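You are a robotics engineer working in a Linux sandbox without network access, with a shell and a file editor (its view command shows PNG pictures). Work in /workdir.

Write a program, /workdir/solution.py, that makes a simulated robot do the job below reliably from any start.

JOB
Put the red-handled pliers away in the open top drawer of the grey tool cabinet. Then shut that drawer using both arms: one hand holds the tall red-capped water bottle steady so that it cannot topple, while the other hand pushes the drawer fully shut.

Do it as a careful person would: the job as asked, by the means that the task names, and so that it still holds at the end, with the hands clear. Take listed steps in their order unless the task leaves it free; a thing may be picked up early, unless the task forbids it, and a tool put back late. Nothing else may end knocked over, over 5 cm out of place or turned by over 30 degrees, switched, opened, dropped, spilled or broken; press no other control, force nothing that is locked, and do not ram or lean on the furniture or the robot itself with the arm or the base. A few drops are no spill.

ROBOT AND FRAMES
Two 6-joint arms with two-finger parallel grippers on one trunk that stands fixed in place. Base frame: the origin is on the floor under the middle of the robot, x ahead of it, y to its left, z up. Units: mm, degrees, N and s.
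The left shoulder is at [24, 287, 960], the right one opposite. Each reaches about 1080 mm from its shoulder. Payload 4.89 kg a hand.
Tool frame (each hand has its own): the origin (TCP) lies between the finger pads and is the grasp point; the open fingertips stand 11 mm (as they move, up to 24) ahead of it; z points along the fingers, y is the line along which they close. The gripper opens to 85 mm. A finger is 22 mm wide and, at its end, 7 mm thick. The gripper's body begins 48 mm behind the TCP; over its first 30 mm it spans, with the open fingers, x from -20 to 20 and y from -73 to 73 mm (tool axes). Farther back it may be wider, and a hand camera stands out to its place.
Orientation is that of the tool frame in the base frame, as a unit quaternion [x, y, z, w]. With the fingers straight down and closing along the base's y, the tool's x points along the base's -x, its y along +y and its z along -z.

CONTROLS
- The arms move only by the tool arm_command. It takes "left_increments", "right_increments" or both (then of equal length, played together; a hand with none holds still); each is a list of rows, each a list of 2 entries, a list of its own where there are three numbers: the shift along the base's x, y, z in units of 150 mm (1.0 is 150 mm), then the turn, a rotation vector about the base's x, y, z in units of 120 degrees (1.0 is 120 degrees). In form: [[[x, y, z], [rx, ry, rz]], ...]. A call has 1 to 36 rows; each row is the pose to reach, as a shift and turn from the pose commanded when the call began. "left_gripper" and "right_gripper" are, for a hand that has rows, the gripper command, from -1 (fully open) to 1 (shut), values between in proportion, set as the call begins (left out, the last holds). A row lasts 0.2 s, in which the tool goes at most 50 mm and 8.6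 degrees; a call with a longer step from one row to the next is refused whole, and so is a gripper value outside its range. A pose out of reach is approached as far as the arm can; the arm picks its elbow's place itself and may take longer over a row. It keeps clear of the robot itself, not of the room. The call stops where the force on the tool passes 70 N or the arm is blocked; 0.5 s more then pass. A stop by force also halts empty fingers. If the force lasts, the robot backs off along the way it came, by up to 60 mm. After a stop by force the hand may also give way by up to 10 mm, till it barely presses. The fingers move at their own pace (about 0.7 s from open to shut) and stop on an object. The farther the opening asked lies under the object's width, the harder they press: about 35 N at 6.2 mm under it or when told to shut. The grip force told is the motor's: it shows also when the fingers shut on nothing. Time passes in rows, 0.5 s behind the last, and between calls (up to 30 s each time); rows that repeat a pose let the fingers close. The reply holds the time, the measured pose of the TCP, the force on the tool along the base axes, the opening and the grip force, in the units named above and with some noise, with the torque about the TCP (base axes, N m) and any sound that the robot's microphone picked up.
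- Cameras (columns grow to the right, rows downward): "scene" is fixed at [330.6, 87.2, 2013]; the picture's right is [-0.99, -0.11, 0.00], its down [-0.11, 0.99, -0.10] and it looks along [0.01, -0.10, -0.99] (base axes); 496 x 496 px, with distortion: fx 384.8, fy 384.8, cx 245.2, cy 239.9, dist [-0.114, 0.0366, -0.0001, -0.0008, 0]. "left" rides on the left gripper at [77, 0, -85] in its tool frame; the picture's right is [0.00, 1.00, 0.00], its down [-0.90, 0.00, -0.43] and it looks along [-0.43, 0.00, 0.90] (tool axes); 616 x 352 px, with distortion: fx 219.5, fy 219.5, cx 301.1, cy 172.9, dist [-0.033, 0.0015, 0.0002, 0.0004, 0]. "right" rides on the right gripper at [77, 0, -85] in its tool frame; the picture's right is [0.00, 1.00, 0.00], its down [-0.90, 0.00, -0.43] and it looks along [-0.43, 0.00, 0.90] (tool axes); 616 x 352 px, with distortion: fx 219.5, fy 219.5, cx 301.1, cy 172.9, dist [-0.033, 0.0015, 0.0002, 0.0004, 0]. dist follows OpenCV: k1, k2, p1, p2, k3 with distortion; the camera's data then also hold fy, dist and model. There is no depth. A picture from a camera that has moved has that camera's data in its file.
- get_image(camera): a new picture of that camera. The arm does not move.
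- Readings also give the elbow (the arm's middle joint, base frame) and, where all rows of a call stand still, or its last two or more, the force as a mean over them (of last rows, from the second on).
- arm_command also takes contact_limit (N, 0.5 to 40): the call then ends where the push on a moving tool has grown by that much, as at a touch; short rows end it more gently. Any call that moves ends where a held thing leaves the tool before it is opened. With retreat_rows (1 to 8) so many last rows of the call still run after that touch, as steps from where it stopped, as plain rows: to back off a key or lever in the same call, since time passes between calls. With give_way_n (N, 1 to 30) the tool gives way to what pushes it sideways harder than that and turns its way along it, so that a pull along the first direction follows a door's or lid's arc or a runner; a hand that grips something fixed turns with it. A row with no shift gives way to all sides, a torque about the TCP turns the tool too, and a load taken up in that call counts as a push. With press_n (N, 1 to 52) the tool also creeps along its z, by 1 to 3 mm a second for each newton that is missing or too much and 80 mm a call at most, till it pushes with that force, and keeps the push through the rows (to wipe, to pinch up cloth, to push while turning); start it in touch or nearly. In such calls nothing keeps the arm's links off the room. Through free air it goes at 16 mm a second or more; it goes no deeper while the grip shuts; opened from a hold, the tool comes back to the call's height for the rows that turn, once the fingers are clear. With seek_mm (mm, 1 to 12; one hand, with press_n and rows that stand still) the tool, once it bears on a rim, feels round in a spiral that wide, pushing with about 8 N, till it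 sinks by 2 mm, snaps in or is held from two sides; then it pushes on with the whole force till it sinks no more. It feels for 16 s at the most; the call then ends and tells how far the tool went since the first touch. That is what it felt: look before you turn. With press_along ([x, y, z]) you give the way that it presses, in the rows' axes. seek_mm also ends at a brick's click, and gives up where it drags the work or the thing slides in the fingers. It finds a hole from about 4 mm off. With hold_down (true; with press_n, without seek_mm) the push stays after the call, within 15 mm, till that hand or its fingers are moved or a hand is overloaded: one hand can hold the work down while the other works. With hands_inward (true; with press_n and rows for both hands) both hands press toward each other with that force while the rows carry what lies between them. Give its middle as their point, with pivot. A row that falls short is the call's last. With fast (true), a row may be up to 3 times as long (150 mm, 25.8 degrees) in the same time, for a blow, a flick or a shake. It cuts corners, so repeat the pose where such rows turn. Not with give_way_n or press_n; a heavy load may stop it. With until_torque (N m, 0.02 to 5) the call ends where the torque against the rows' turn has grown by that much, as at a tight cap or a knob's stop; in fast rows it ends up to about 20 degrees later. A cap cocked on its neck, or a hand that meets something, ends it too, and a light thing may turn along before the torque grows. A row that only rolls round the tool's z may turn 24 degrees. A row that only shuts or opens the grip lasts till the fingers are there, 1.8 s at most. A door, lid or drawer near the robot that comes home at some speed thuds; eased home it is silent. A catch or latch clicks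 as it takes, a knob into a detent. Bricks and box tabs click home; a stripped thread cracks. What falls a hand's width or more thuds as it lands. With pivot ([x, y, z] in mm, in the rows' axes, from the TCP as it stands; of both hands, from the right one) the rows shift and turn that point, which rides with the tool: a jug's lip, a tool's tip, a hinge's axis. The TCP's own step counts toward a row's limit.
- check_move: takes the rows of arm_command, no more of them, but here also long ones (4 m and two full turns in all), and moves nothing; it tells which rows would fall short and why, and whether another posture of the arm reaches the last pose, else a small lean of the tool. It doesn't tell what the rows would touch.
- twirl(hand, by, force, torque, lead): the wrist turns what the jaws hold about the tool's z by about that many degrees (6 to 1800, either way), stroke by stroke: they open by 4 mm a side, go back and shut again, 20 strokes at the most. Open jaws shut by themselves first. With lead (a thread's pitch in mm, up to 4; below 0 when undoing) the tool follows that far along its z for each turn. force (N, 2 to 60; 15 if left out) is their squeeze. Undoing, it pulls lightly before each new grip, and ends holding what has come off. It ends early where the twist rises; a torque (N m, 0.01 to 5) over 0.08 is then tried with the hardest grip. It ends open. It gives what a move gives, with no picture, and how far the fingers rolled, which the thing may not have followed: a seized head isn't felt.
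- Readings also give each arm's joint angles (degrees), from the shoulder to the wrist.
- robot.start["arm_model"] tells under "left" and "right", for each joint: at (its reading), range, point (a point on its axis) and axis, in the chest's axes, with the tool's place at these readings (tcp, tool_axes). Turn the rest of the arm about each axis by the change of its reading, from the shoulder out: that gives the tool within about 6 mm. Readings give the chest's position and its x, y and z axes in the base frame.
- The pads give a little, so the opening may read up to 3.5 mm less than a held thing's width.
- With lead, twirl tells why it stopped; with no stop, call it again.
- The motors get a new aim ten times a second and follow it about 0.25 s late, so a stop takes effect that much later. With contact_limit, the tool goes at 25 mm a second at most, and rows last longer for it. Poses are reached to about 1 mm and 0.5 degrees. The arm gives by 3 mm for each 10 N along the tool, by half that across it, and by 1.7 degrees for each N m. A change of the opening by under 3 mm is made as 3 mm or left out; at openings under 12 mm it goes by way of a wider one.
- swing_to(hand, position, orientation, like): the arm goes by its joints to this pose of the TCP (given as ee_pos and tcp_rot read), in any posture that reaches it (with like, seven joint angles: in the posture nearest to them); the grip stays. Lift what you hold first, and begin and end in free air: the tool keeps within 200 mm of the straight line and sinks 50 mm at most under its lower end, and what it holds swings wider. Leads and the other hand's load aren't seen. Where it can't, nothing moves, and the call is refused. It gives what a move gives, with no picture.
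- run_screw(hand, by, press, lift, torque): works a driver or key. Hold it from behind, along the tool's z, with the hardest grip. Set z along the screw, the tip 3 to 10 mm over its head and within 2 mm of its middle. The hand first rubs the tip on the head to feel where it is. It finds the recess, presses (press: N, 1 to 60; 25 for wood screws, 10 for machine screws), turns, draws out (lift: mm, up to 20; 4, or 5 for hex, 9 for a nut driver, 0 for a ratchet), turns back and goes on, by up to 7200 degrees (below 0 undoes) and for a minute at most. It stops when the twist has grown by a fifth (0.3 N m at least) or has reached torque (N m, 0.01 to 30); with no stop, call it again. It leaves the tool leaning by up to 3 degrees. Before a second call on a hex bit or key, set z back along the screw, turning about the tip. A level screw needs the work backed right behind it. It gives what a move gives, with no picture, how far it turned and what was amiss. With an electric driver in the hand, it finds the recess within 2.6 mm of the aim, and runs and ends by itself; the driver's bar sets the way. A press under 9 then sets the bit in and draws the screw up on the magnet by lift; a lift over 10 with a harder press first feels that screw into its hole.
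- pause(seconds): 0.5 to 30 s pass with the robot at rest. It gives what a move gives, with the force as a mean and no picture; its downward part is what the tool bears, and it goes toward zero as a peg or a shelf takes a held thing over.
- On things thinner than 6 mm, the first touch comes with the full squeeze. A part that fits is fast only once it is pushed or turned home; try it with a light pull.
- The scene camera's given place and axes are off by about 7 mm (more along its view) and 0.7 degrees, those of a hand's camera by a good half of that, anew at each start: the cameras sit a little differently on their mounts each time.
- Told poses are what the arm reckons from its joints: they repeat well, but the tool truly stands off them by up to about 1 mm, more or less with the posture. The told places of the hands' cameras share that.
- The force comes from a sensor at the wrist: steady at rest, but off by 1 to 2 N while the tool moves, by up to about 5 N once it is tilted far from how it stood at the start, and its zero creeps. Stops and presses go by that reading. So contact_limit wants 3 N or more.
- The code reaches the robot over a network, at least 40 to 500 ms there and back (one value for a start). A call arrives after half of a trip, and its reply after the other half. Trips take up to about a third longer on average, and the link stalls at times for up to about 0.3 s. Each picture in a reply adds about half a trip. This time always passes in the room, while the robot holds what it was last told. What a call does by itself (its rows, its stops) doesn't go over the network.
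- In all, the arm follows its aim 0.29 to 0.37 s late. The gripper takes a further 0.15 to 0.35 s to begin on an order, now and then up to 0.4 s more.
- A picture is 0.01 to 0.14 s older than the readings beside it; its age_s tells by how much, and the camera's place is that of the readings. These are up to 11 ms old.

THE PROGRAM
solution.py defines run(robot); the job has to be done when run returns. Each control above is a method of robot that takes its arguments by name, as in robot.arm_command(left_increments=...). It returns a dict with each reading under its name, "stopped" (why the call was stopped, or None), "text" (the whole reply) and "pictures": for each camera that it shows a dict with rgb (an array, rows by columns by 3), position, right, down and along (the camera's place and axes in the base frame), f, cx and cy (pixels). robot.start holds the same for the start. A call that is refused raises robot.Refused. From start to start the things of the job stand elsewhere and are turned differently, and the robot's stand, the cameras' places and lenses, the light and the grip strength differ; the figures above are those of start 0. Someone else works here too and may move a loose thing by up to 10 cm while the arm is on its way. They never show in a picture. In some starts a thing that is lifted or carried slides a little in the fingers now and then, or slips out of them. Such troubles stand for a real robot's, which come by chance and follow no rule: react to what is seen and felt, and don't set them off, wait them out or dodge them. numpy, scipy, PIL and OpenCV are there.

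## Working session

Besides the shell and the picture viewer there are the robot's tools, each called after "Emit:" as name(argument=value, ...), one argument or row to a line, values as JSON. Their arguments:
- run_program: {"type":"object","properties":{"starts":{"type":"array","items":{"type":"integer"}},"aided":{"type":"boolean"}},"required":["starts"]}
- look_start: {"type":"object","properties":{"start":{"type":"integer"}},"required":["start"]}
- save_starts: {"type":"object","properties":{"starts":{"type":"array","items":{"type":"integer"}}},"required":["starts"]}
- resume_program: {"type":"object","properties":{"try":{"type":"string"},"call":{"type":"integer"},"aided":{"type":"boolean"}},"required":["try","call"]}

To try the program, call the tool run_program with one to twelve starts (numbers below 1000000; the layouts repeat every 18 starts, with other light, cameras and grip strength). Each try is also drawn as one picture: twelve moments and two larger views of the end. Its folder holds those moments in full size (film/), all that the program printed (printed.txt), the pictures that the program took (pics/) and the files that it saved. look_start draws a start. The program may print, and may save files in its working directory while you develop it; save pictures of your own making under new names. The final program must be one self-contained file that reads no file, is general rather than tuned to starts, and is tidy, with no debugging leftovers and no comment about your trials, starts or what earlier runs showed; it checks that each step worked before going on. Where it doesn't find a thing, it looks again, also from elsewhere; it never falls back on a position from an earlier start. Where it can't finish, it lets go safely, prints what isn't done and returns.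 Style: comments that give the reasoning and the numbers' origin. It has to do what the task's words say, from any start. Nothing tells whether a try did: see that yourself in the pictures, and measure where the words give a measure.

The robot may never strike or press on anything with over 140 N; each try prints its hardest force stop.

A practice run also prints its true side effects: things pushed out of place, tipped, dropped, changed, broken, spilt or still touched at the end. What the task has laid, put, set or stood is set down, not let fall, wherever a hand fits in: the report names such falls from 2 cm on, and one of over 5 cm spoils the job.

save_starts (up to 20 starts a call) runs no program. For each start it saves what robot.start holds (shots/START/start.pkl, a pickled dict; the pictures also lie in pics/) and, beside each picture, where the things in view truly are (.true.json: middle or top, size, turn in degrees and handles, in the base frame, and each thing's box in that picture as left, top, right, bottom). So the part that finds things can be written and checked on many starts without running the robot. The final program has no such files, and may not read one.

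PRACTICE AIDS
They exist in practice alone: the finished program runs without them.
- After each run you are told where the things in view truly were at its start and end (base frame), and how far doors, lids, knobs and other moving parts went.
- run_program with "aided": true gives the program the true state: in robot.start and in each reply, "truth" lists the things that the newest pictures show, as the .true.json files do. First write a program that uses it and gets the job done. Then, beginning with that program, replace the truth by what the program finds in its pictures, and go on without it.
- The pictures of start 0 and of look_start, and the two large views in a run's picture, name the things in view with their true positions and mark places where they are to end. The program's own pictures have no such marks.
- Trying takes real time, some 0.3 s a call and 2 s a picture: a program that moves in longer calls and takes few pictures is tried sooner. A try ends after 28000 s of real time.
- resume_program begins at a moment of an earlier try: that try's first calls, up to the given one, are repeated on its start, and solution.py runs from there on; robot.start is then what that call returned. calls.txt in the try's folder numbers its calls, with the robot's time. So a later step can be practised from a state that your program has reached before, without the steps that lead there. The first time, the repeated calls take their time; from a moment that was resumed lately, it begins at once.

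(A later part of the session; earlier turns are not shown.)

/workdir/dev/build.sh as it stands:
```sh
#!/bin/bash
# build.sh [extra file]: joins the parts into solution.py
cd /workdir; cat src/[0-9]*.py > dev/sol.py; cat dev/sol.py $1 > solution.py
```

```bash
cd /workdir && python3 - <<'E'
import re
s=open('solution.py').read()
for m in re.finditer(r'\n{4,}',s): print('blank run', s[:m.start()].count('\n')+1, len(m.group())-1)
for i,l in enumerate(s.split('\n'),1):
    if l.rstrip()!=l: print('trailing',i)
    if len(l)>120: print('long',i)
E
ls src; sed -n 420,1042p solution.py | head -330
```

```text
blank run 1044 4
10_head.py
20_arm.py
30_plan.py
40_see.py
50_drive.py
60_job.py
                good &= np.all(gaps >= NEED_WORK, 1)
        short = np.maximum(AMPLE_WORK - gaps[good], 0) / np.maximum(AMPLE_WORK - NEED_WORK, 1)
        strain = np.maximum(rad(28) - q[good][..., 2].min(1), 0) / rad(17)          # a nearly stretched elbow
        cost[good] = 3 * np.sum(short ** 2, 1) + strain ** 2
        return cost

    def travel(self, hand, goal, opening):
        """Joint angles along a free way from where the arm is to `goal`: straight, or by one or two via points."""
        arm, start = self.arms[hand], self.joints_now(hand)
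        ends = self.gaps(hand, np.array([start, goal]), opening)
        # The ends may be closer to things than free travel allows; the way must then just not get much closer.
        need = np.minimum(NEED_TRAVEL, ends.min(0) - 3)

        def rate(corners, count):
            part = np.linspace(0, 1, count)[:, None]
            ways = np.concatenate([corners[:, [i]] + part * (corners[:, [i + 1]] - corners[:, [i]])
                                   for i in range(corners.shape[1] - 1)], 1)
            gaps = self.gaps(hand, ways.reshape(-1, 6), opening).reshape(len(ways), -1, 5)
            steps = norm(np.diff(arm.pose(ways)[0], axis=1)) + 100 * norm(np.diff(ways, axis=1))
            short = np.sum((np.maximum(AMPLE_TRAVEL - gaps, 0) / AMPLE_TRAVEL) ** 2, -1)
            cost = np.sum(steps * (1 + 8 * (short[:, 1:] + short[:, :-1])), 1)
            return np.where(np.all(gaps >= need, (1, 2)), cost, np.inf), ways

        for vias, spread in ((1, 14), (1, 28), (2, 22), (2, 40)):
            part = np.linspace(0, 1, vias + 2)[:, None]
            corners = np.repeat((start + part * (goal - start))[None], 100, 0)
            scatter = self.random.normal(0, rad(spread), (99, vias, 6)) * [0.6, 1, 1, 1, 0.6, 0.6]
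            corners[1:, 1:-1] = np.clip(corners[1:, 1:-1] + scatter, arm.low, arm.high)
            rough = rate(corners, 12)[0]
            cost, ways = rate(corners[np.argsort(rough)[:8]], 70)
            if np.isfinite(cost.min()):
                return ways[np.argmin(cost)]
        raise NoWay(f"there is no free way for the {hand} arm")

    def raised(self, hand, tcp, height):
        """The TCP lifted off a grip pose. Near the end of its reach the arm can only rise if it also draws in:
        by 0.45 mm for each mm, once it has gone straight up to HOVER_FREE."""
        outward = (tcp - self.arms[hand].base) * [1, 1, 0]
        reach = norm(outward)[..., None]
        drawn_in = 0.45 * max(height - HOVER_FREE, 0) * np.clip((reach - 780) / 60, 0, 1)
        return tcp + height * UP - drawn_in * outward / reach

    def descent(self, hand, tcp, heights=(HOVER_HIGH, HOVER_LOW, HOVER_FREE, 0)):
        """TCP places on the way down to a grip pose, at these heights over it."""
        return np.stack([self.raised(hand, tcp, height) for height in heights], -2)

    def has_room(self, hand, tcp, axes, opening):
        """Whether the way down to a grip pose is free."""
        return np.isfinite(self.crowding(hand, self.descent(hand, tcp)[None], axes[None, None], opening)[0])

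    def grips(self, pliers):
        """Grips on the pliers that are within reach and clear of the other things, best first.

        The best is upright, square to the handles and on their front end, by the centre of mass. For reach or
        room the hand may lean along the pliers, which only turns the pads on them; lean across them a little, as
        long as the higher pad still gets below their middle; come askew; or take the narrow head instead.
        """
        along, flip, lean, side, skew = grid([-34.0, -40.0, -48.0, -66.0, -87.0, HEAD_X], [0, np.pi],
                                             rad(np.arange(-48, 49, 8)), rad([-7, -3.5, 0, 3.5, 7]),
                                             rad(np.arange(-50, 51, 10)))
        # The handles widen toward the rear, so the pads' rear edges meet them first, shut or gaping.
        head, rear = along > 0, along - PAD_HALF / np.cos(lean)
        gaping = both_halves(np.c_[HANDLE_X, HANDLE_Y], pliers.spread)[:len(HANDLE_X)]
        width = np.where(head, HEAD_WIDTH, 2 * (np.interp(rear, HANDLE_X, HANDLE_Y) + HANDLE_RADIUS))
        gape = np.where(head, HEAD_WIDTH + 30 * pliers.spread, 2 * (np.interp(rear - 2, *gaping.T) + HANDLE_RADIUS))
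        axes = tool_axes(flip, lean, side)
        # The lowest corner of the shut pads ends 1.5 mm over the floor; the part of the pads beside the pliers'
        # middle, 5 mm higher, is at `along`.
        corner = np.stack([PAD_HALF * np.sign(lean), -(width / 2 + 4) * np.sign(side), fingertip(width - 4)], -1)
        touch = np.stack([np.clip(lean / rad(40), -1, 1) * 6, 0 * lean, fingertip(width - 4) - 5], -1)
        offset = -np.einsum("nij,nj->ni", axes, touch)
        offset[:, 2] = 1.5 - dot(axes[:, 2], corner)
        centre, turn = along[:, None] * [1, 0, 0], about(2, pliers.place.yaw + skew)
        base_tcp = pliers.place.to_base(centre) + np.einsum("nij,nj->ni", turn, offset) + pliers.floor * UP
        base_axes = turn @ axes
        awkward = ((along + 48) / 25) ** 2 + (lean / rad(30)) ** 2 + (side / rad(5)) ** 2 + (skew / rad(11)) ** 2
        awkward += (np.maximum(lean - rad(16), 0) / rad(24)) ** 2       # on the low side the camera sees too flatly
        found = []
        for hand, (opening, tight) in product(HANDS, ((FULL_OPENING, 0.0), (68.0, 1.5), (48.0, 3.0))):
            way = self.descent(hand, base_tcp)
            room = opening - gape / np.cos(skew) - 2 * PAD_HALF * np.abs(np.tan(skew))
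            own = awkward + tight + (np.maximum(22 - room, 0) / 10) ** 2
            # Putting the fingers where they have failed before would most likely fail again.
            own += sum(3.0 * (np.abs(along - grip.along) < 15) for grip in self.failed if grip.opening == opening)
            order = np.flatnonzero(room > 8)
            order = order[~np.isnan(self.arms[hand].joints(way[order], base_axes[order, None])).any((1, 2))]
            order, count = order[np.argsort(own[order])], 0
            for batch in np.array_split(order, len(order) // 250 + 1):
                cost = own[batch] + self.crowding(hand, way[batch], base_axes[batch, None], opening)
                found += [(c, Grip(hand, centre[i] + offset[i], axes[i], opening, width[i], along[i], skew[i]))
                          for c, i in zip(cost, batch) if np.isfinite(c)]
                count += np.isfinite(cost).sum()
                if count > 40:
                    break
        return [grip for _, grip in sorted(found, key=lambda pair: pair[0])]

    def carry(self, grip, tcp, axes):
        """The way from the lifted pose to a place in the drawer: (level way, the pose at the drawer's floor), or None.

        The hand only turns about the vertical, so the pliers stay level. The way stays over the top and the
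        drawer, so that pliers which slip do not reach the floor of the room.
        """
        world, load = self.world, grip.load()
        heading = axes @ grip.axes[0]
        yaw = np.arctan2(heading[1], heading[0])
        us = (FRONT_IN - world.drawer - TOP_U) / 2 + np.array([-20, 0, 20])        # about the middle of the opening
        u, v, turn = grid(us, np.arange(-160, 161, 40), rad(np.arange(-200, 201, 10)))
        turned = about(2, turn) @ axes
        middle = np.array([(JAW_X + HANDLE_X[0]) / 2, 0, 0])
        ends = world.cabinet.to_base(np.c_[u, v, 0 * u + FLOOR_Z]) + about(2, yaw + turn) @ (grip.tcp - middle)
        above = ends * [1, 1, 0] + tcp[2] * UP
        crosswise = np.abs(np.cos(yaw + turn - world.cabinet.yaw))
        cost = 2 * crosswise ** 2 + np.abs(turn) / 2 + norm(above - tcp) / 300 + (v / 250) ** 2
        keep = np.flatnonzero(crosswise < 0.8)
        column = np.linspace(above[keep], ends[keep], 5, axis=1)
        cost = cost[keep] + self.crowding(grip.hand, column, turned[keep, None], grip.width + RELEASE, load=load)
        best = np.argsort(cost)[:min(40, np.isfinite(cost).sum())]
        if not len(best):
            return None

        # The ways are cubic curves in (x, y, z, turn): straight to each of the best places, then bent, and last
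        # also arched, for where the wrist has to pass over the bottle.
        part = np.linspace(0, 1, 25)[:, None]
        pulls = np.c_[3 * part * (1 - part) ** 2, 3 * part ** 2 * (1 - part)]
        choices = []
        for bend, arch, count in ((0, 0, len(best)), (1, 0, 120), (2, 0, 120), (1, 1, 120), (2, 2, 120)):
            picks = np.resize(best, count)
            bends = self.random.normal(0, 1, (count, 2, 4)) * [70 * bend, 70 * bend, 90 * arch, rad(20) * bend]
            bends[..., 2] = np.abs(bends[..., 2])
            bends = pulls @ bends
            way = tcp + part * (above[keep[picks], None] - tcp) + bends[..., :3]
            way_axes = about(2, turn[keep[picks], None] * part[:, 0] + bends[..., 3]) @ axes
            u, v, _ = np.moveaxis(world.cabinet.to_local(way), -1, 0)
            inside = (np.abs(v) < np.where(u > -TOP_U, TOP_V, DRAWER_V - 60)) & (u > FRONT_IN - world.drawer + 60)
            total = np.where(inside.all(1), cost[picks] + norm(bends[..., :3]).max(1) / 100, np.inf)
            total += self.crowding(grip.hand, way, way_axes, grip.width, load=load)
            i = np.argmin(total)
            if np.isfinite(total[i]):
                choices.append((total[i], way[i], way_axes[i], ends[keep[picks[i]]]))
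                if bend or total[i] < cost.min() + 0.7:
                    break
        return min(choices, key=lambda choice: choice[0])[1:] if choices else None

    def sweeps_clear(self, grip, pliers):
        """Whether the pliers meet nothing as they turn in the shutting fingers."""
        world = self.world
        places = [replace(grip, skew=part * grip.skew).settled(pliers).place for part in (0.5, 1)]
        points = np.concatenate([place.to_base(PLIERS_BALLS) for place in places]) + pliers.floor * UP
        gaps = [box_gap(world.cabinet.to_local(points), HANDLE_RADIUS, box) for box in furniture(world.drawer)[1]]
        gaps += [rod_gap(points, HANDLE_RADIUS, rod) for rod in bottle_rods(world.bottle) + marker_rods(world)]
        return grip.skew == 0 or np.min(gaps) > 2

    def pick(self, pliers):
        """The best grip from which the pliers can also be carried to the drawer, or None."""
        tried = []
        for grip in self.grips(pliers):
            tcp, axes = grip.pose(pliers)
            # Grips of one hand with much the same axes fare alike on the carry.
            if any(hand == grip.hand and np.trace(other.T @ axes) > 2.93 for hand, other in tried):
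                continue
            if self.sweeps_clear(grip, pliers):
                if self.carry(grip, self.raised(grip.hand, tcp, HOVER_LOW), axes):
                    return grip
                tried.append((grip.hand, axes))
                if len(tried) == 12:
                    break
        return None

    def hold_way(self, axes, distances):
        """TCP places on the level way in to the bottle, at these distances from its axis."""
        forward = axes[..., 2] * [1, 1, 0]
        forward = forward / norm(forward)[..., None]
        return self.world.bottle.at(HOLD_Z) - np.asarray(distances, float)[:, None] * forward[..., None, :]

    def holds(self, hand):
        """(cost, tool axes) of the side grips on the bottle, best first. They close level, and dip by at least
        18 degrees, which keeps the wrist over the top, and at most 36, which keeps the palm off the shoulder."""
        outward = self.world.bottle.at(0) - self.arms[hand].base
        swing, dip = grid(rad(np.arange(-70, 71, 10)), rad([18, 24, 30, 36]))
        axes = tool_axes(np.arctan2(outward[1], outward[0]) + swing, np.pi / 2 - dip)
        way = self.hold_way(axes, [HOLD_FAR, HOLD_NEAR, 40, HOLD_SHORT])
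        cost = self.crowding(hand, way, axes[:, None], FULL_OPENING, holding=True)
        cost += (swing / rad(50)) ** 2 + ((dip - rad(21)) / rad(14)) ** 2 + (norm(outward[:2]) / 600) ** 2
        return [(cost[i], axes[i]) for i in np.argsort(cost) if np.isfinite(cost[i])]

    def push(self, hand, other=None):
        """The best push on the pull with the shut fingers: (cost, TCP before it, TCP once it is home, tool axes)."""
        world = self.world
        v, lean, twist = grid(np.arange(-220, 221, 55), rad([0, 12, 24]), rad([-30, 0, 30]))
        axes = tool_axes(world.cabinet.yaw + twist, lean)
        # The fingertips' leading corner meets the lip, which is 22 mm high, 14 mm under its top.
        corners = axes @ np.array([[-PAD_HALF, y, fingertip(0)] for y in (-7, 7)]).T
        lead = np.einsum("j,njk->nk", unit(world.cabinet.yaw), corners).max(1)
        home = world.cabinet.to_base(np.c_[PULL_OUT - lead, v, FRONT_Z - 14 - corners[:, 2].mean(1)])
        inward = unit(world.cabinet.yaw)
        start = home - (max(world.drawer, INSIDE_SHOWS) + PUSH_RUN_UP) * inward
        cost = (v / 200) ** 2 + ((lean - rad(12)) / rad(20)) ** 2 + (twist / rad(25)) ** 2
        cost += self.crowding(hand, np.stack([start + PUSH_DROP * UP, start], 1), axes[:, None], 0, other=other)
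        for out in np.linspace(world.drawer, 0, 4):
            # The drawer is taken as running ahead of the fingers, so that their own touch does not count.
            cost += self.crowding(hand, (home - out * inward)[:, None], axes[:, None], 0, other=other,
                                  world=replace(world, drawer=out - PUSH_RUN_UP)) / 2
        best = np.argmin(cost)
        return cost[best], start[best], home[best], axes[best]

    def hold_and_push(self):
        """Which hand holds the bottle and with what tool axes, so that the other can push."""
        choices = []
        for hand in HANDS:
            for cost, axes in self.holds(hand)[:8]:
                if choices and cost > min(choice[0] for choice in choices):
                    break
                held = self.arms[hand].joints(self.hold_way(axes, [HOLD_SHORT])[0], axes)
                choices.append((cost + self.push(OTHER[hand], held)[0], hand, axes))
        choices = [choice for choice in choices if np.isfinite(choice[0])]
        if not choices:
            raise Trouble("no hand can hold the bottle while the other reaches the drawer")
        return min(choices, key=lambda choice: choice[0])[1:]


# ---------------------------------------------------------------------------------------------------------------
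# Seeing
# ---------------------------------------------------------------------------------------------------------------

ALL_YAWS = rad(np.arange(0, 360, 4))       # half a step moves the far end of a handle by under its radius


class View:
    """One picture. `fix` corrects the camera's stated place: a shift and a turn in the camera's own axes."""

    def __init__(self, camera, picture, fix):
        self.camera, self.picture, self.fix = camera, picture, fix
        self.axes = Rotation.from_matrix([picture["right"], picture["down"], picture["along"]]).as_matrix()
        self.rgb = cv2.GaussianBlur(np.asarray(picture["rgb"], np.float32), (0, 0), 0.6)
        self.grey = self.rgb.mean(-1)
        self.black = np.percentile(self.grey, 8)           # the mat and the drawer fill more than that share
        r, g, b = np.moveaxis(self.rgb, -1, 0)
        # Red plastic has 0.6 to 0.7 of its red in excess, wood and colour casts under 0.2.
        self.red = np.clip(((r - np.maximum(g, b)) / (r + 25) - 0.22) / 0.25, 0, 1)
        # Paint, steel and paper are at least three times as bright as the mat, whatever the exposure.
        self.pale = np.clip((self.rgb.min(-1) - 1.6 * self.black - 14) / (1.2 * self.black + 12), 0, 1)

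    def eye(self):
        return np.asarray(self.picture["position"]) + self.fix[:3] @ self.axes

    def pixels(self, points, fix=None):
        """(column, row) of points in the base frame; far outside the picture for those behind the camera."""
        fix, picture = self.fix if fix is None else fix, self.picture
        local = ((points - picture["position"]) @ self.axes.T - fix[:3]) @ Rotation.from_rotvec(fix[3:]).as_matrix()
        depth = np.maximum(local[..., 2], 1e-3)
        x, y = np.clip(local[..., 0] / depth, -9, 9), np.clip(local[..., 1] / depth, -9, 9)
        k1, k2, p1, p2, k3 = picture["dist"]
        r2 = x * x + y * y
        scale = 1 + r2 * (k1 + r2 * (k2 + r2 * k3))
        x, y = x * scale + 2 * p1 * x * y + p2 * (r2 + 2 * x * x), y * scale + p1 * (r2 + 2 * y * y) + 2 * p2 * x * y
        return np.stack([picture["f"] * x + picture["cx"], picture["fy"] * y + picture["cy"]], -1)

    def on_level(self, pixel, z):
        """Where the ray through a pixel meets the height z; None if it does not, or too flatly to tell."""
        picture = self.picture
        lens = np.array([[picture["f"], 0, picture["cx"]], [0, picture["fy"], picture["cy"]], [0, 0, 1]])
        x, y = cv2.undistortPoints(np.array([[pixel]], float), lens, np.asarray(picture["dist"], float))[0, 0]
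        ray = Rotation.from_rotvec(self.fix[3:]).apply([x, y, 1]) @ self.axes
        rise = z - self.eye()[2]
        return self.eye() + ray * rise / ray[2] if ray[2] * np.sign(rise) > 0.08 * norm(ray) else None


def sample(image, pixels, outside=0.0):
    """Interpolated values of an image at an array of pixels."""
    return map_coordinates(image, [pixels[..., 1], pixels[..., 0]], order=1, cval=outside)


def search(view, frame, z, u_range, v_range, step, yaws, pattern):
    """Where on a level, within a rectangle of `frame`, a flat pattern fits best: (score, Place).

    The pattern is a list of (image, points, weight); the score is the weighted sum of the images' means there.
    """
    pad = int(max(norm(points).max() for _, points, _ in pattern) / step) + 1
    us, vs = (np.arange(low - pad * step, high + pad * step, step) for low, high in (u_range, v_range))
    pixels = view.pixels(frame.to_base(np.stack(np.broadcast_arrays(us[:, None], vs, z), -1)))
    levels = {id(image): cv2.GaussianBlur(sample(image, pixels), (0, 0), 0.7) for image, _, _ in pattern}
    best = (-np.inf, None)
    for yaw, turn in zip(yaws, about(2, yaws)[:, :2, :2]):
        kernels = {key: np.zeros((2 * pad + 1, 2 * pad + 1), np.float32) for key in levels}
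        for image, points, weight in pattern:
            cells = np.round(points @ turn.T / step).astype(int) + pad
            np.add.at(kernels[id(image)], tuple(cells.T), weight / len(points))
        score = sum(cv2.matchTemplate(levels[key], kernels[key], cv2.TM_CCORR) for key in levels)
        i, j = np.unravel_index(np.argmax(score), score.shape)
        if score[i, j] > best[0]:
            best = (score[i, j], Place(*frame.to_base([us[i + pad], vs[j + pad], 0])[:2], frame.yaw + yaw))
    return best


def outline(half_u, half_v, step=8.0):
    """Points round a rectangle."""
    us, vs = np.arange(-half_u, half_u, step), np.arange(-half_v, half_v, step)
    side = np.r_[np.c_[us, np.full(len(us), -half_v)], np.c_[np.full(len(vs), half_u), vs]]
    return np.r_[side, -side]


def find_cabinet(view):
    """The top's place, roughly, as a dark rectangle in a pale rim. Its drawer faces the robot."""
    rim = cv2.dilate(view.pale, np.ones((5, 5)))
    inner = np.concatenate([outline(TOP_U - inset, TOP_V - inset, 16) for inset in (28, 45, 100, 170)])
    pattern = [(rim, outline(TOP_U - RIM / 2, TOP_V - RIM / 2), 1.0), (view.pale, inner, -1.5)]
    return search(view, Place(0, 0), RIM_Z, (450, 1150), (-550, 550), 6.0, rad(np.arange(-80, 81, 2.5)), pattern)[1]


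def find_drawer(views, cabinet):
    """How far the drawer stands out, to a few mm: its front and pull are a pale band, and all behind it is dark."""
    us = np.arange(PULL_OUT - DRAWER_TRAVEL - 10, FRONT_IN + 10, 2.0)
    points = np.stack(np.broadcast_arrays(us[:, None], np.linspace(-PULL_V + 30, PULL_V - 30, 27), FRONT_Z), -1)
    pale = np.mean([sample(view.pale, view.pixels(cabinet.to_base(points)), 0.5).mean(1) for view in views], 0) - 0.5

    def score(out):
        band = (us > PULL_OUT - out) & (us < FRONT_IN - out)
        inside = (us > FRONT_IN - out) & (us < -TOP_U)
        return pale[band].sum() - pale[inside].sum()
    return max(np.arange(0.0, DRAWER_TRAVEL, 2), key=score)


def pliers_pattern(view):
    """One half of the pliers: a red sleeve with nothing red round it, and pale steel on a dark ground.

    Each entry is (image, points, weight, height). The sleeve's sides show at its middle height; its ends and the
    steel show at their top, which matters when the camera looks flatly along the pliers.
    """
    def handle(xs, offsets):
        xs, offsets = grid(xs, offsets)
```

View /workdir/runs/022_start2020/film.png

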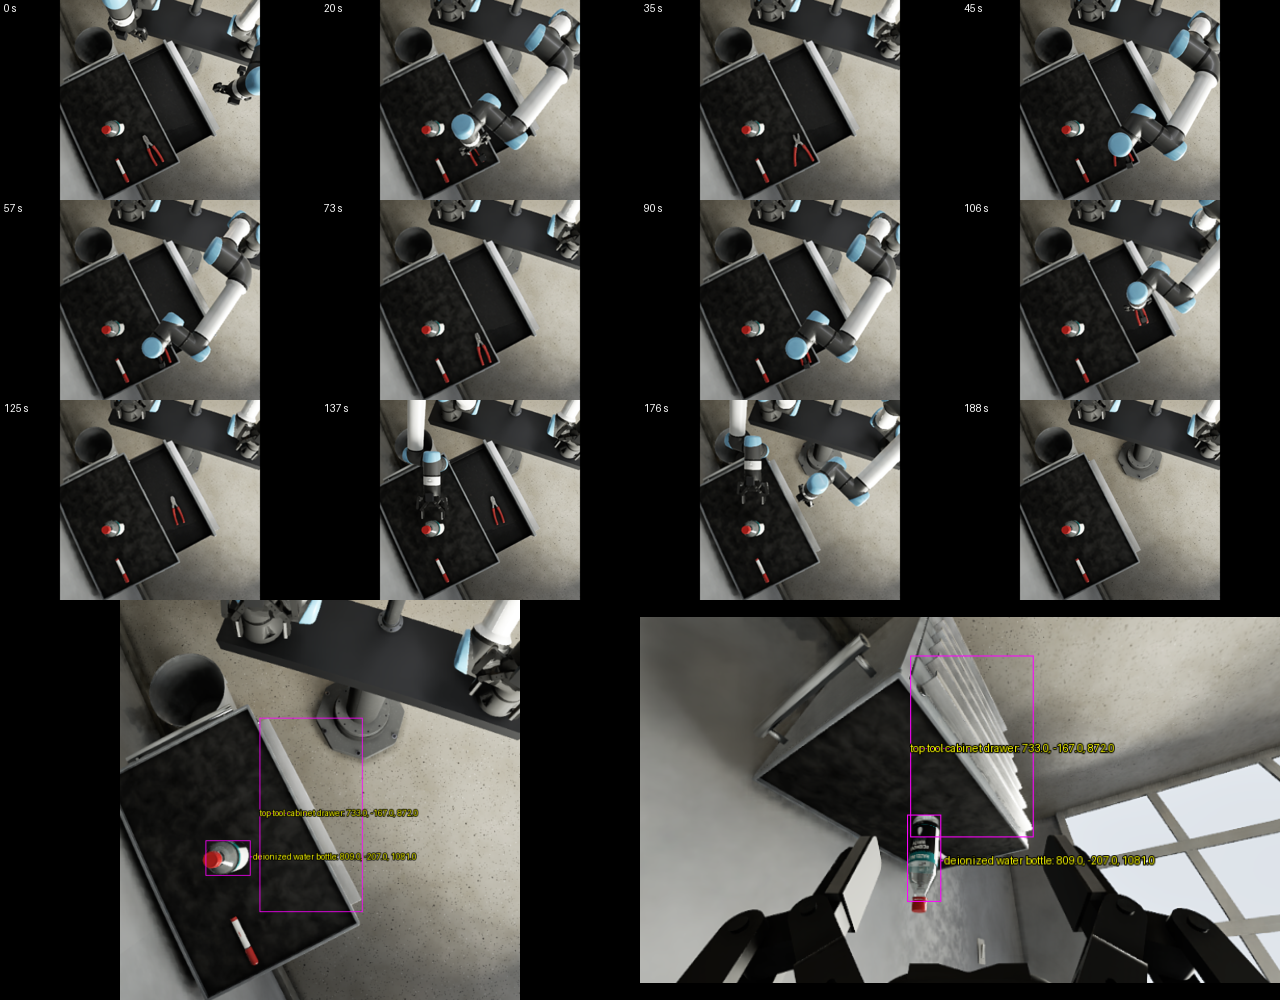

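View /workdir/runs/022_start2017/film.png

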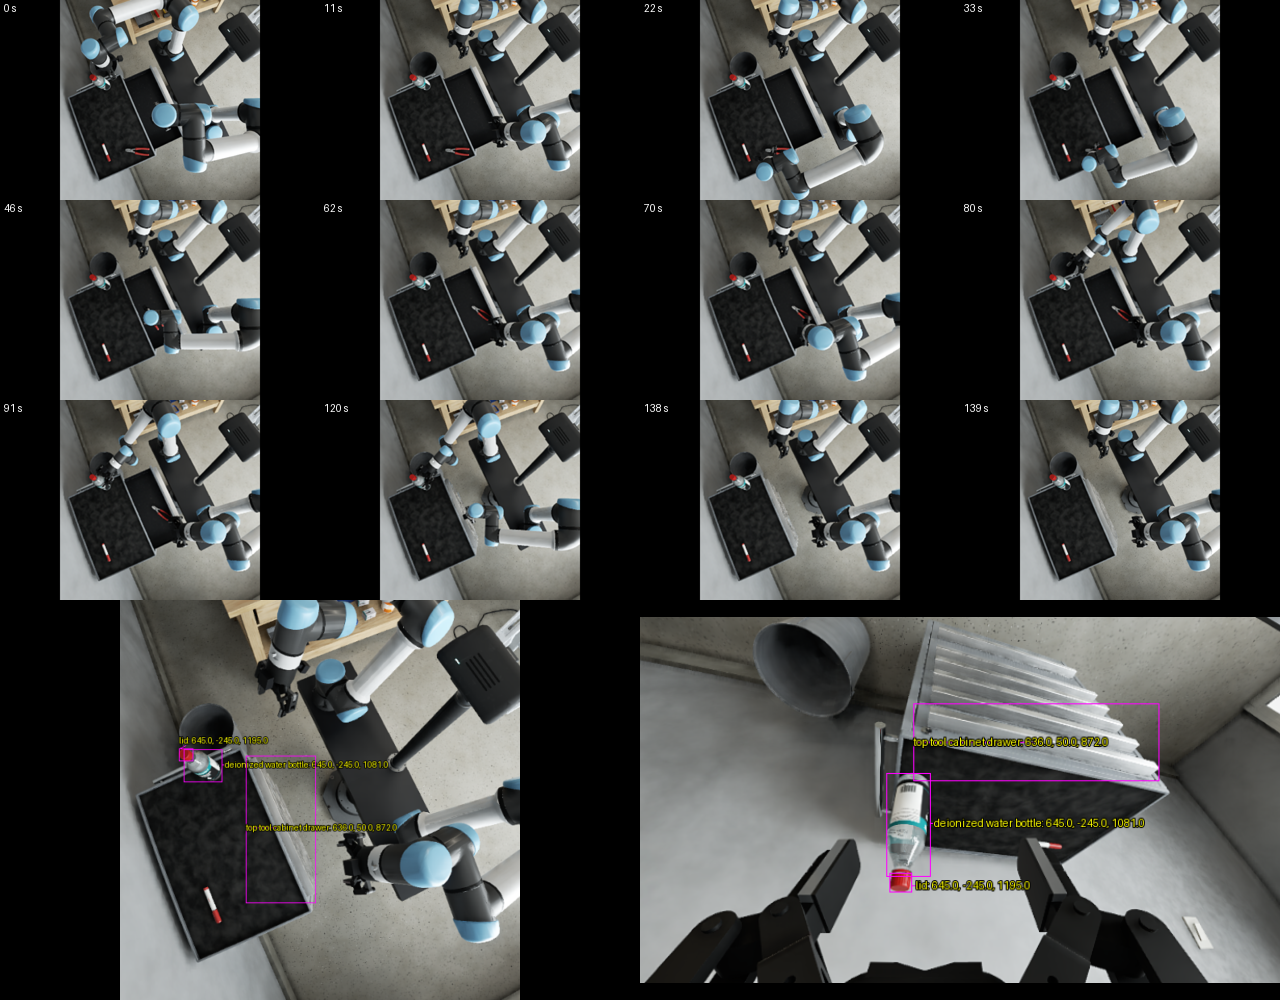

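```bash
cd /workdir && python3 - <<'E'
p='src/50_drive.py'; s=open(p).read(); print(repr(s[-60:]))
p2='src/60_job.py'; s2=open(p2).read(); print(repr(s2[:20]))
open(p,'w').write(s.rstrip('\n')+'\n')
open(p2,'w').write('\n\n'+s2.lstrip('\n'))
E
dev/build.sh; diff dev/v3.py solution.py; cp solution.py dev/v3.py; md5sum solution.py; sed -n 10,32p runs/022_start2017/calls.txt | cut -c1-260
```

```text
'), np.array([now] + [axes] * len(tcps)), pace, **options)\n\n\n'
'\n\n# ----------------'
1047,1048d1046
< 
< 
1e0c6bb4ff46cb937bd8c67465b69c8a  solution.py
10 22.4 s get_image
11 27.7 s arm_command
12 27.9 s get_image
13 28.3 s get_image
14 33.0 s arm_command
15 35.5 s arm_command
16 36.7 s arm_command
17 37.0 s get_image
18 40.7 s arm_command
19 46.3 s arm_command
20 48.5 s arm_command
21 49.6 s arm_command
22 50.7 s arm_command
23 52.8 s arm_command
24 54.0 s arm_command
25 56.6 s arm_command
26 62.5 s arm_command
27 64.0 s arm_command
28 65.1 s arm_command
29 65.3 s get_image
30 65.7 s get_image
31 66.1 s get_image
32 70.2 s arm_command
```

```bash
cd /workdir && sed -n 749,1046p solution.py
```

```text
        xs, offsets = grid(xs, offsets)
        return np.c_[xs, np.interp(xs, HANDLE_X, HANDLE_Y) + offsets]
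    rear, front = HANDLE_X[[0, -1]]
    sleeve = np.arange(rear + 4, front - 2, 7)
    steel = [(-26, 11), (-20, 9), (-8, 5), (0, 7), (8, -6), (16, -8), (24, -7), (32, -6), (JAW_X - 4, -4)]
    ground = [(-22, 19), (0, 20), (12, -20), (24, -19), (36, -16), (JAW_X + 5, -4), (JAW_X + 9, -4)]
    # The sleeve's ends are small, but they alone fix the place along the pliers, so they get a weight of their own.
    return [(view.red, handle(sleeve, [-4, 0, 4]), 0.55, HANDLE_RADIUS),
            (view.red, handle(sleeve, [-11.5, 11.5]), -0.55, HANDLE_RADIUS),
            (view.red, handle([rear + 3, front - 3], [-3, 0, 3]), 0.15, STEEL_TOP),
            (view.red, np.r_[handle([rear - 3, front + 3], [-3, 0, 3]), steel], -0.35, STEEL_TOP),
            (view.pale, steel, 0.3, STEEL_TOP), (view.pale, ground, -0.3, STEEL_TOP)]


def find_pliers(view, world):
    """The pliers on the top or in the drawer: (score up to 1, Pliers)."""
    half = pliers_pattern(view)

    def misfit(values, floor):
        """Values are x, y, yaw and spread. What lies outside the picture does not count, up to a half."""
        place, total = Place(*values[:3]), 0.0
        for image, points, weight, height in half:
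            points = np.insert(both_halves(points, values[3]), 2, floor + height, 1)
            seen = sample(image, view.pixels(place.to_base(points)), np.nan)
            total -= weight * np.nansum(seen) / max(np.sum(~np.isnan(seen)), len(seen) / 2)
        return total

    areas = [(MAT_Z, (-TOP_U, TOP_U), (-TOP_V, TOP_V))]
    if world.drawer > INSIDE_SHOWS:
        areas.append((FLOOR_Z, (FRONT_IN - world.drawer, -TOP_U + 40), (-DRAWER_V, DRAWER_V)))
    starts = []
    for (floor, us, vs), spread in product(areas, rad([0, 9, 18, 27])):
        pattern = [(image, both_halves(points, spread), weight) for image, points, weight, _ in half]
        score, place = search(view, world.cabinet, floor + HANDLE_RADIUS, us, vs, 3.0, ALL_YAWS, pattern)
        starts.append((score, np.array([place.x, place.y, place.yaw, spread]), floor))
    fits = []
    for _, values, floor in sorted(starts, key=lambda start: -start[0])[:3]:
        simplex = values + np.r_[np.zeros((1, 4)), np.diag([3, 3, 0.04, 0.06])]
        fit = minimize(misfit, values, (floor,), "Nelder-Mead",
                       options={"initial_simplex": simplex, "xatol": 0.1, "fatol": 1e-3})
        fits.append((-fit.fun, Pliers(Place(*fit.x[:3]), floor, max(fit.x[3], 0.0))))
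    return max(fits, key=lambda fit: fit[0])


def find_marker(view, world, pliers):
    """The marker pen, 135 mm long with a red cap and a white barrel, on the dark mat: (score up to 1, Place).

    A handle and the jaws of the pliers look much like it, so the pliers are blanked out.
    """
    def along(first, last, *offsets):
        return np.array(list(product(np.arange(first, last, 6.0), offsets)))
    rest = np.ones_like(view.red)
    corners = both_halves([(HANDLE_X[0] - 5, 32), (HANDLE_X[3], 32), (JAW_X + 5, -12)], pliers.spread)
    corners = view.pixels(pliers.place.to_base(np.insert(corners, 2, pliers.floor + HANDLE_RADIUS, 1)))
    cv2.fillConvexPoly(rest, cv2.convexHull(np.round(corners).astype(np.int32)), 0)
    red, pale = view.red * rest, view.pale * rest
    pattern = [(red, along(24, 64, -3, 3), 0.5), (pale, along(-54, 14, -3, 3), 0.5),
               (np.maximum(red, pale), along(-60, 64, -17, 17), -0.8)]
    return search(view, world.cabinet, MAT_Z + 9, (-TOP_U, TOP_U), (-TOP_V, TOP_V), 2.5, ALL_YAWS, pattern)


def find_bottle(view, world):
    """The upright bottle, by the red patch that best matches its cap's outline: (overlap up to 1, Place)."""
    ring = CAP_RADIUS * unit(np.linspace(0, 2 * np.pi, 24, endpoint=False))

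    def drawn(centre):
        """The cap as it would show; seen from below, the neck covers its underside."""
        top, bottom = (np.round(16 * view.pixels(centre + ring + rise * UP)).astype(np.int32)
                       for rise in (CAP_HEIGHT / 2, -CAP_HEIGHT / 2))
        mask = cv2.fillConvexPoly(np.zeros(view.red.shape, np.uint8), cv2.convexHull(np.r_[top, bottom]), 1, shift=4)
        return cv2.fillConvexPoly(mask, bottom, int(view.eye()[2] > CAP_Z), shift=4) > 0

    def on_top(pixel):
        centre = view.on_level(pixel, CAP_Z)
        inside = centre is not None and np.all(np.abs(world.cabinet.to_local(centre)[:2]) < (TOP_U, TOP_V))
        return centre if inside else None

    # Closing the mask fills the highlights on the cap's ribs.
    red = cv2.morphologyEx((view.red > 0.4).astype(np.uint8), cv2.MORPH_CLOSE, np.ones((3, 5)))
    _, labels, stats, middles = cv2.connectedComponentsWithStats(red)
    best = (0.0, None)
    for patch in np.flatnonzero(stats[1:, cv2.CC_STAT_AREA] > 25) + 1:
        centre = on_top(middles[patch])
        # In perspective the outline's middle is not the picture of the cap's middle; two rounds settle that.
        for _ in range(2):
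            shown = np.argwhere(drawn(centre))[:, ::-1] if centre is not None else ()
            centre = on_top(view.pixels(centre) + middles[patch] - shown.mean(0)) if len(shown) else None
        if centre is not None:
            model, seen = drawn(centre), labels == patch
            overlap = np.sum(model & seen) / np.sum(model | seen)
            if overlap > best[0]:
                best = (overlap, Place(*centre[:2]))
    return best


def spaced(a, b, count, toward):
    """Points along an edge, the edge's direction, and the direction to its brighter side (zero if not known)."""
    a, b = np.array(a, float), np.array(b, float)
    return np.stack(np.broadcast_arrays(np.linspace(a, b, count), (b - a) / norm(b - a), toward), 1)


# The open pads' edges in tool axes: the pale strip on the camera's side, and the rubber face's other three edges.
PAD_EDGES = np.concatenate([spaced(np.multiply(a, [1, s, 1]), np.multiply(b, [1, s, 1]), count, [0, s * bright, 0])
                            for s in (-1, 1) for a, b, count, bright in (
    ((11, 43.6, -24), (11, 43.6, 5), 10, 1), ((11, 50, -24), (11, 50, 5), 8, 0),
    ((11, 45, -26.5), (11, 48.5, -26.5), 4, 0), ((10, 45, 9), (10, 48.5, 9), 4, 0),
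    ((-11, 42.5, -18), (-11, 42.5, 5), 8, 0), ((-6, 42.5, 10.5), (6, 42.5, 10.5), 5, 0))])


def cabinet_edges(eye):
    """Dark-to-pale edges in the cabinet's frame, and each point's side: 0 to 3 on the rim, 4 on the drawer's front.

    The mat ends at the foot of the rim where the eye sees the rim's inner face, else behind the rim's top.
    """
    edges = []
    for axis, sign in product((0, 1), (-1, 1)):
        half = np.array([TOP_U, TOP_V, 0]) - RIM
        outward, along = sign * np.eye(3)[axis], np.eye(3)[1 - axis]
        middle = outward * half[axis] + UP * (MAT_Z + 3 if dot(eye, outward) < half[axis] else RIM_Z)
        reach = along * (half[1 - axis] - 25)
        edges.append(spaced(middle - reach, middle + reach, 24, outward))
    edges.append(spaced((FRONT_IN, -250, FRONT_Z), (FRONT_IN, 250, FRONT_Z), 16, [-1, 0, 0]))
    return np.concatenate(edges), np.repeat(np.arange(5), [len(edge) for edge in edges])


def across(view, edges):
    """Pixels of edge points given in the base frame, and the edges' normals there, toward the brighter side."""
    pixels = view.pixels(edges[:, 0])
    tangent = view.pixels(edges[:, 0] + edges[:, 1]) - pixels
    normal = tangent[:, ::-1] * [1, -1] / np.maximum(norm(tangent), 1e-9)[:, None]
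    return pixels, normal * np.where(dot(normal, view.pixels(edges[:, 0] + edges[:, 2]) - pixels) < 0, -1, 1)[:, None]


def steps_at(view, pixels, normal, signed):
    """The rise in brightness across edges; the root evens out dark and bright parts. NaN outside the picture."""
    root = np.sqrt(view.grey + 4)
    rise = sample(root, pixels + normal, np.nan) - sample(root, pixels - normal, np.nan)
    return np.where(signed, rise, np.abs(rise))


def snap(view, edges, reach, dark_side=False):
    """The clearest edge within `reach` pixels of each edge point: (found, its pixel, its normal)."""
    pixels, normal = across(view, edges)
    offsets = np.arange(-reach, reach + 0.1, 0.25)
    probes = pixels[:, None] + offsets[:, None] * normal[:, None]
    rise = steps_at(view, probes, normal[:, None], edges[:, 2].any(1)[:, None])
    inside = ~np.isnan(rise).any(1)
    rise = np.nan_to_num(rise)
    if dark_side:
        rise *= 1 - np.maximum(sample(view.pale, probes - 2.5 * normal[:, None]),
                               sample(view.pale, probes - 5 * normal[:, None]))
    best = np.argmax(rise * (1 - 0.3 * (offsets / reach) ** 2), 1)
    rows = np.arange(len(edges))
    return inside & (rise[rows, best] > 0.7) & (np.abs(offsets[best]) < reach), probes[rows, best], normal


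def moved_edges(edges, axes, origin):
    return np.concatenate([edges[:, :1] @ axes.T + origin, edges[:, 1:] @ axes.T], 1)


def find_pads(view, tcp, axes):
    """The shift of a hand camera that lays the model of the open pads on their picture; tried in 1 mm steps."""
    edges = moved_edges(PAD_EDGES, axes, tcp)
    normal = across(view, edges)[1]
    shifts = np.stack(grid(np.arange(-11, 12.0), np.arange(-11, 12.0), np.arange(-24, 25.0)), -1)
    pixels = view.pixels(edges[:, 0] - (shifts @ view.axes)[:, None], np.zeros(6))
    rise = np.nan_to_num(steps_at(view, pixels, normal, edges[:, 2].any(1)))
    return shifts[np.argmax(np.clip(rise, -1.5, 1.5).mean(1))]


def fit_cabinet(views, poses, cabinet, drawer):
    """Fit the cabinet's place, the drawer and each camera's fix to the edges in the views, all at once.

    The pads tie a hand camera to its tool, whose pose is good to 1 mm; the rim ties the scene camera to those.
    `poses` holds the tool's pose for each hand view. The views' fixes are changed in place.
    Returns the cabinet's place, the drawer, and for each view how many points fit on each side of the rim.
    """
    cameras = sorted({view.camera for view in views})
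    fixes = {view.camera: view.fix for view in views}
    # Spread of a camera's error: mostly along its view, and for a hand camera a good half of the scene camera's.
    spread = np.concatenate([np.r_[6, 6, 14, rad([0.5] * 3)] * (1 if name == "scene" else 0.55) for name in cameras])
    guess = np.r_[cabinet.x, cabinet.y, cabinet.yaw, drawer, np.concatenate([fixes[name] for name in cameras])]

    def placed(edges, sides, values):
        edges = edges.copy()
        edges[sides == 4, 0, 0] -= values[3]
        return moved_edges(edges, about(2, values[2]), [values[0], values[1], 0])

    def misses(values, view, points, pixels, normal):
        return dot(view.pixels(points, values[4 + 6 * cameras.index(view.camera):][:6]) - pixels, normal)

    for reach in (14, 8, 4, 3):
        rims, pads = [], []
        for view, pose in zip(views, poses):
            edges, sides = cabinet_edges(Place(*guess[:3]).to_local(view.eye()))
            found, pixels, normal = snap(view, placed(edges, sides, guess), reach, dark_side=True)
            found &= (sides < 4) | (drawer > INSIDE_SHOWS)
            rims.append((view, edges[found], sides[found], pixels[found], normal[found]))
            if pose:
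                edges = moved_edges(PAD_EDGES, pose[1], pose[0])
                found, pixels, normal = snap(view, edges, 2)
                pads.append((view, edges[found, 0], pixels[found], normal[found]))

        def rim_misses(values):
            return [misses(values, view, placed(edges, sides, values)[:, 0], *seen)
                    for view, edges, sides, *seen in rims]

        def residuals(values):
            # Points that miss by much more than their usual scatter belong to something else and fade out.
            def faded(miss, scatter):
                return np.sign(miss) * np.sqrt(np.log1p((miss / scatter) ** 2))
            return np.concatenate([0.5 * faded(miss, reach / 3) for miss in rim_misses(values)]
                                  + [faded(misses(values, *pad), 0.7) for pad in pads]
                                  + [values[4:] / spread, [(values[3] - drawer) / 20]])
        guess = least_squares(residuals, guess, x_scale=np.r_[5, 5, 0.01, 5, spread], max_nfev=25).x
        for i, name in enumerate(cameras):
            fixes[name][:] = guess[4 + 6 * i:][:6]
    fitting = [sides[np.abs(miss) < 1.5] for (_, _, sides, *_), miss in zip(rims, rim_misses(guess))]
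    return Place(*guess[:3]), guess[3], np.array([np.bincount(sides, minlength=5)[:4] for sides in fitting])


# ---------------------------------------------------------------------------------------------------------------
# Moving
# ---------------------------------------------------------------------------------------------------------------

SHIFT_UNIT, TURN_UNIT, MOST_ROWS = 150.0, rad(120), 36       # of arm_command
# Paces, as the shift and turn of each 0.2 s row: in free air, near things, down to a touch, and against a hard stop.
BRISK, GENTLE, CREEP, INCH = (32.0, rad(6)), (14.0, rad(3.5)), (4.0, rad(1.5)), (2.0, rad(1.5))


class Body:
    """The robot's controls in terms of poses in the base frame, and its newest readings."""

    def __init__(self, robot):
        self.robot, self.readings = robot, robot.start
        self.arms = {hand: Arm(hand, robot.start) for hand in HANDS}
        self.fixes = {camera: np.zeros(6) for camera in HANDS + ("scene",)}

    def pose(self, hand):
        return (np.array(self.readings[f"{hand}_ee_pos"], float),
                Rotation.from_quat(self.readings[f"{hand}_tcp_rot"]).as_matrix())

    def joints(self, hand):
        return rad(np.delete(self.readings[f"{hand}_joint angles"], 2))     # the third reading is not a joint

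    def width(self, hand):
        return self.readings[f"{hand}_width"]

    def look(self, camera):
        return View(camera, self.robot.get_image(camera=camera)["pictures"][camera], self.fixes[camera])

    def command(self, hand, rows, **options):
        """One arm_command; returns why it stopped early, or None."""
        try:
            self.readings = self.robot.arm_command(**{f"{hand}_increments": rows}, **options)
        except self.robot.Refused as refusal:
            return f"the move was refused ({refusal})"
        return self.readings["stopped"]

    def grip(self, hand, opening):
        """Send the fingers to an opening and wait till they rest; returns the opening that they reach."""
        still = [[0.0] * 3, [0.0] * 3]
        self.command(hand, [still], **{f"{hand}_gripper": float(np.clip(1 - 2 * opening / FULL_OPENING, -1, 1))})
        for _ in range(4):
            before = self.width(hand)
            self.command(hand, [still])
            if abs(self.width(hand) - before) < 0.5:
                break
        return self.width(hand)

    def follow(self, hand, tcps, axes, pace, **options):
        """Go along a way of tool poses, which begins where the tool is; returns why it stopped early, or None."""
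        turns = Rotation.from_matrix(axes)
        effort = np.maximum(norm(np.diff(tcps, axis=0)) / pace[0], (turns[1:] * turns[:-1].inv()).magnitude() / pace[1])
        marks = np.r_[0, np.cumsum(effort + 1e-6)]
        # The first and last rows are shorter, for a soft start and stop; the last is repeated to let the arm settle.
        count = int(np.ceil(marks[-1])) + 2
        lengths = np.minimum(1, np.minimum(np.arange(1, count + 1), np.arange(count, 0, -1)) / 3)
        times = np.minimum(np.r_[np.cumsum(lengths) / lengths.sum(), 1] * marks[-1], marks[-1])
        tcps = np.stack([np.interp(times, marks, column) for column in np.transpose(tcps)], -1)
        turns = Slerp(marks, turns)(times)
        for rows in np.array_split(np.arange(len(times)), -(-len(times) // MOST_ROWS)):
            tcp, now = self.pose(hand)
            shifts = (tcps[rows] - tcp) / SHIFT_UNIT
            spins = (turns[rows] * Rotation.from_matrix(now).inv()).as_rotvec() / TURN_UNIT
            stopped = self.command(hand, np.stack([shifts, spins], 1).tolist(), **options)
            if stopped:
                return stopped
        # Pressing on something leaves the tool up to 10 mm short; more means that the pose was not reached.
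        return "it fell short" if norm(self.pose(hand)[0] - tcps[-1]) > 12 else None

    def straight(self, hand, *tcps, axes=None, pace=GENTLE, **options):
        """Go straight from place to place; a turn to `axes` is made on the first stretch."""
        tcp, now = self.pose(hand)
        axes = now if axes is None else axes
        return self.follow(hand, np.array([tcp, *tcps]), np.array([now] + [axes] * len(tcps)), pace, **options)
```

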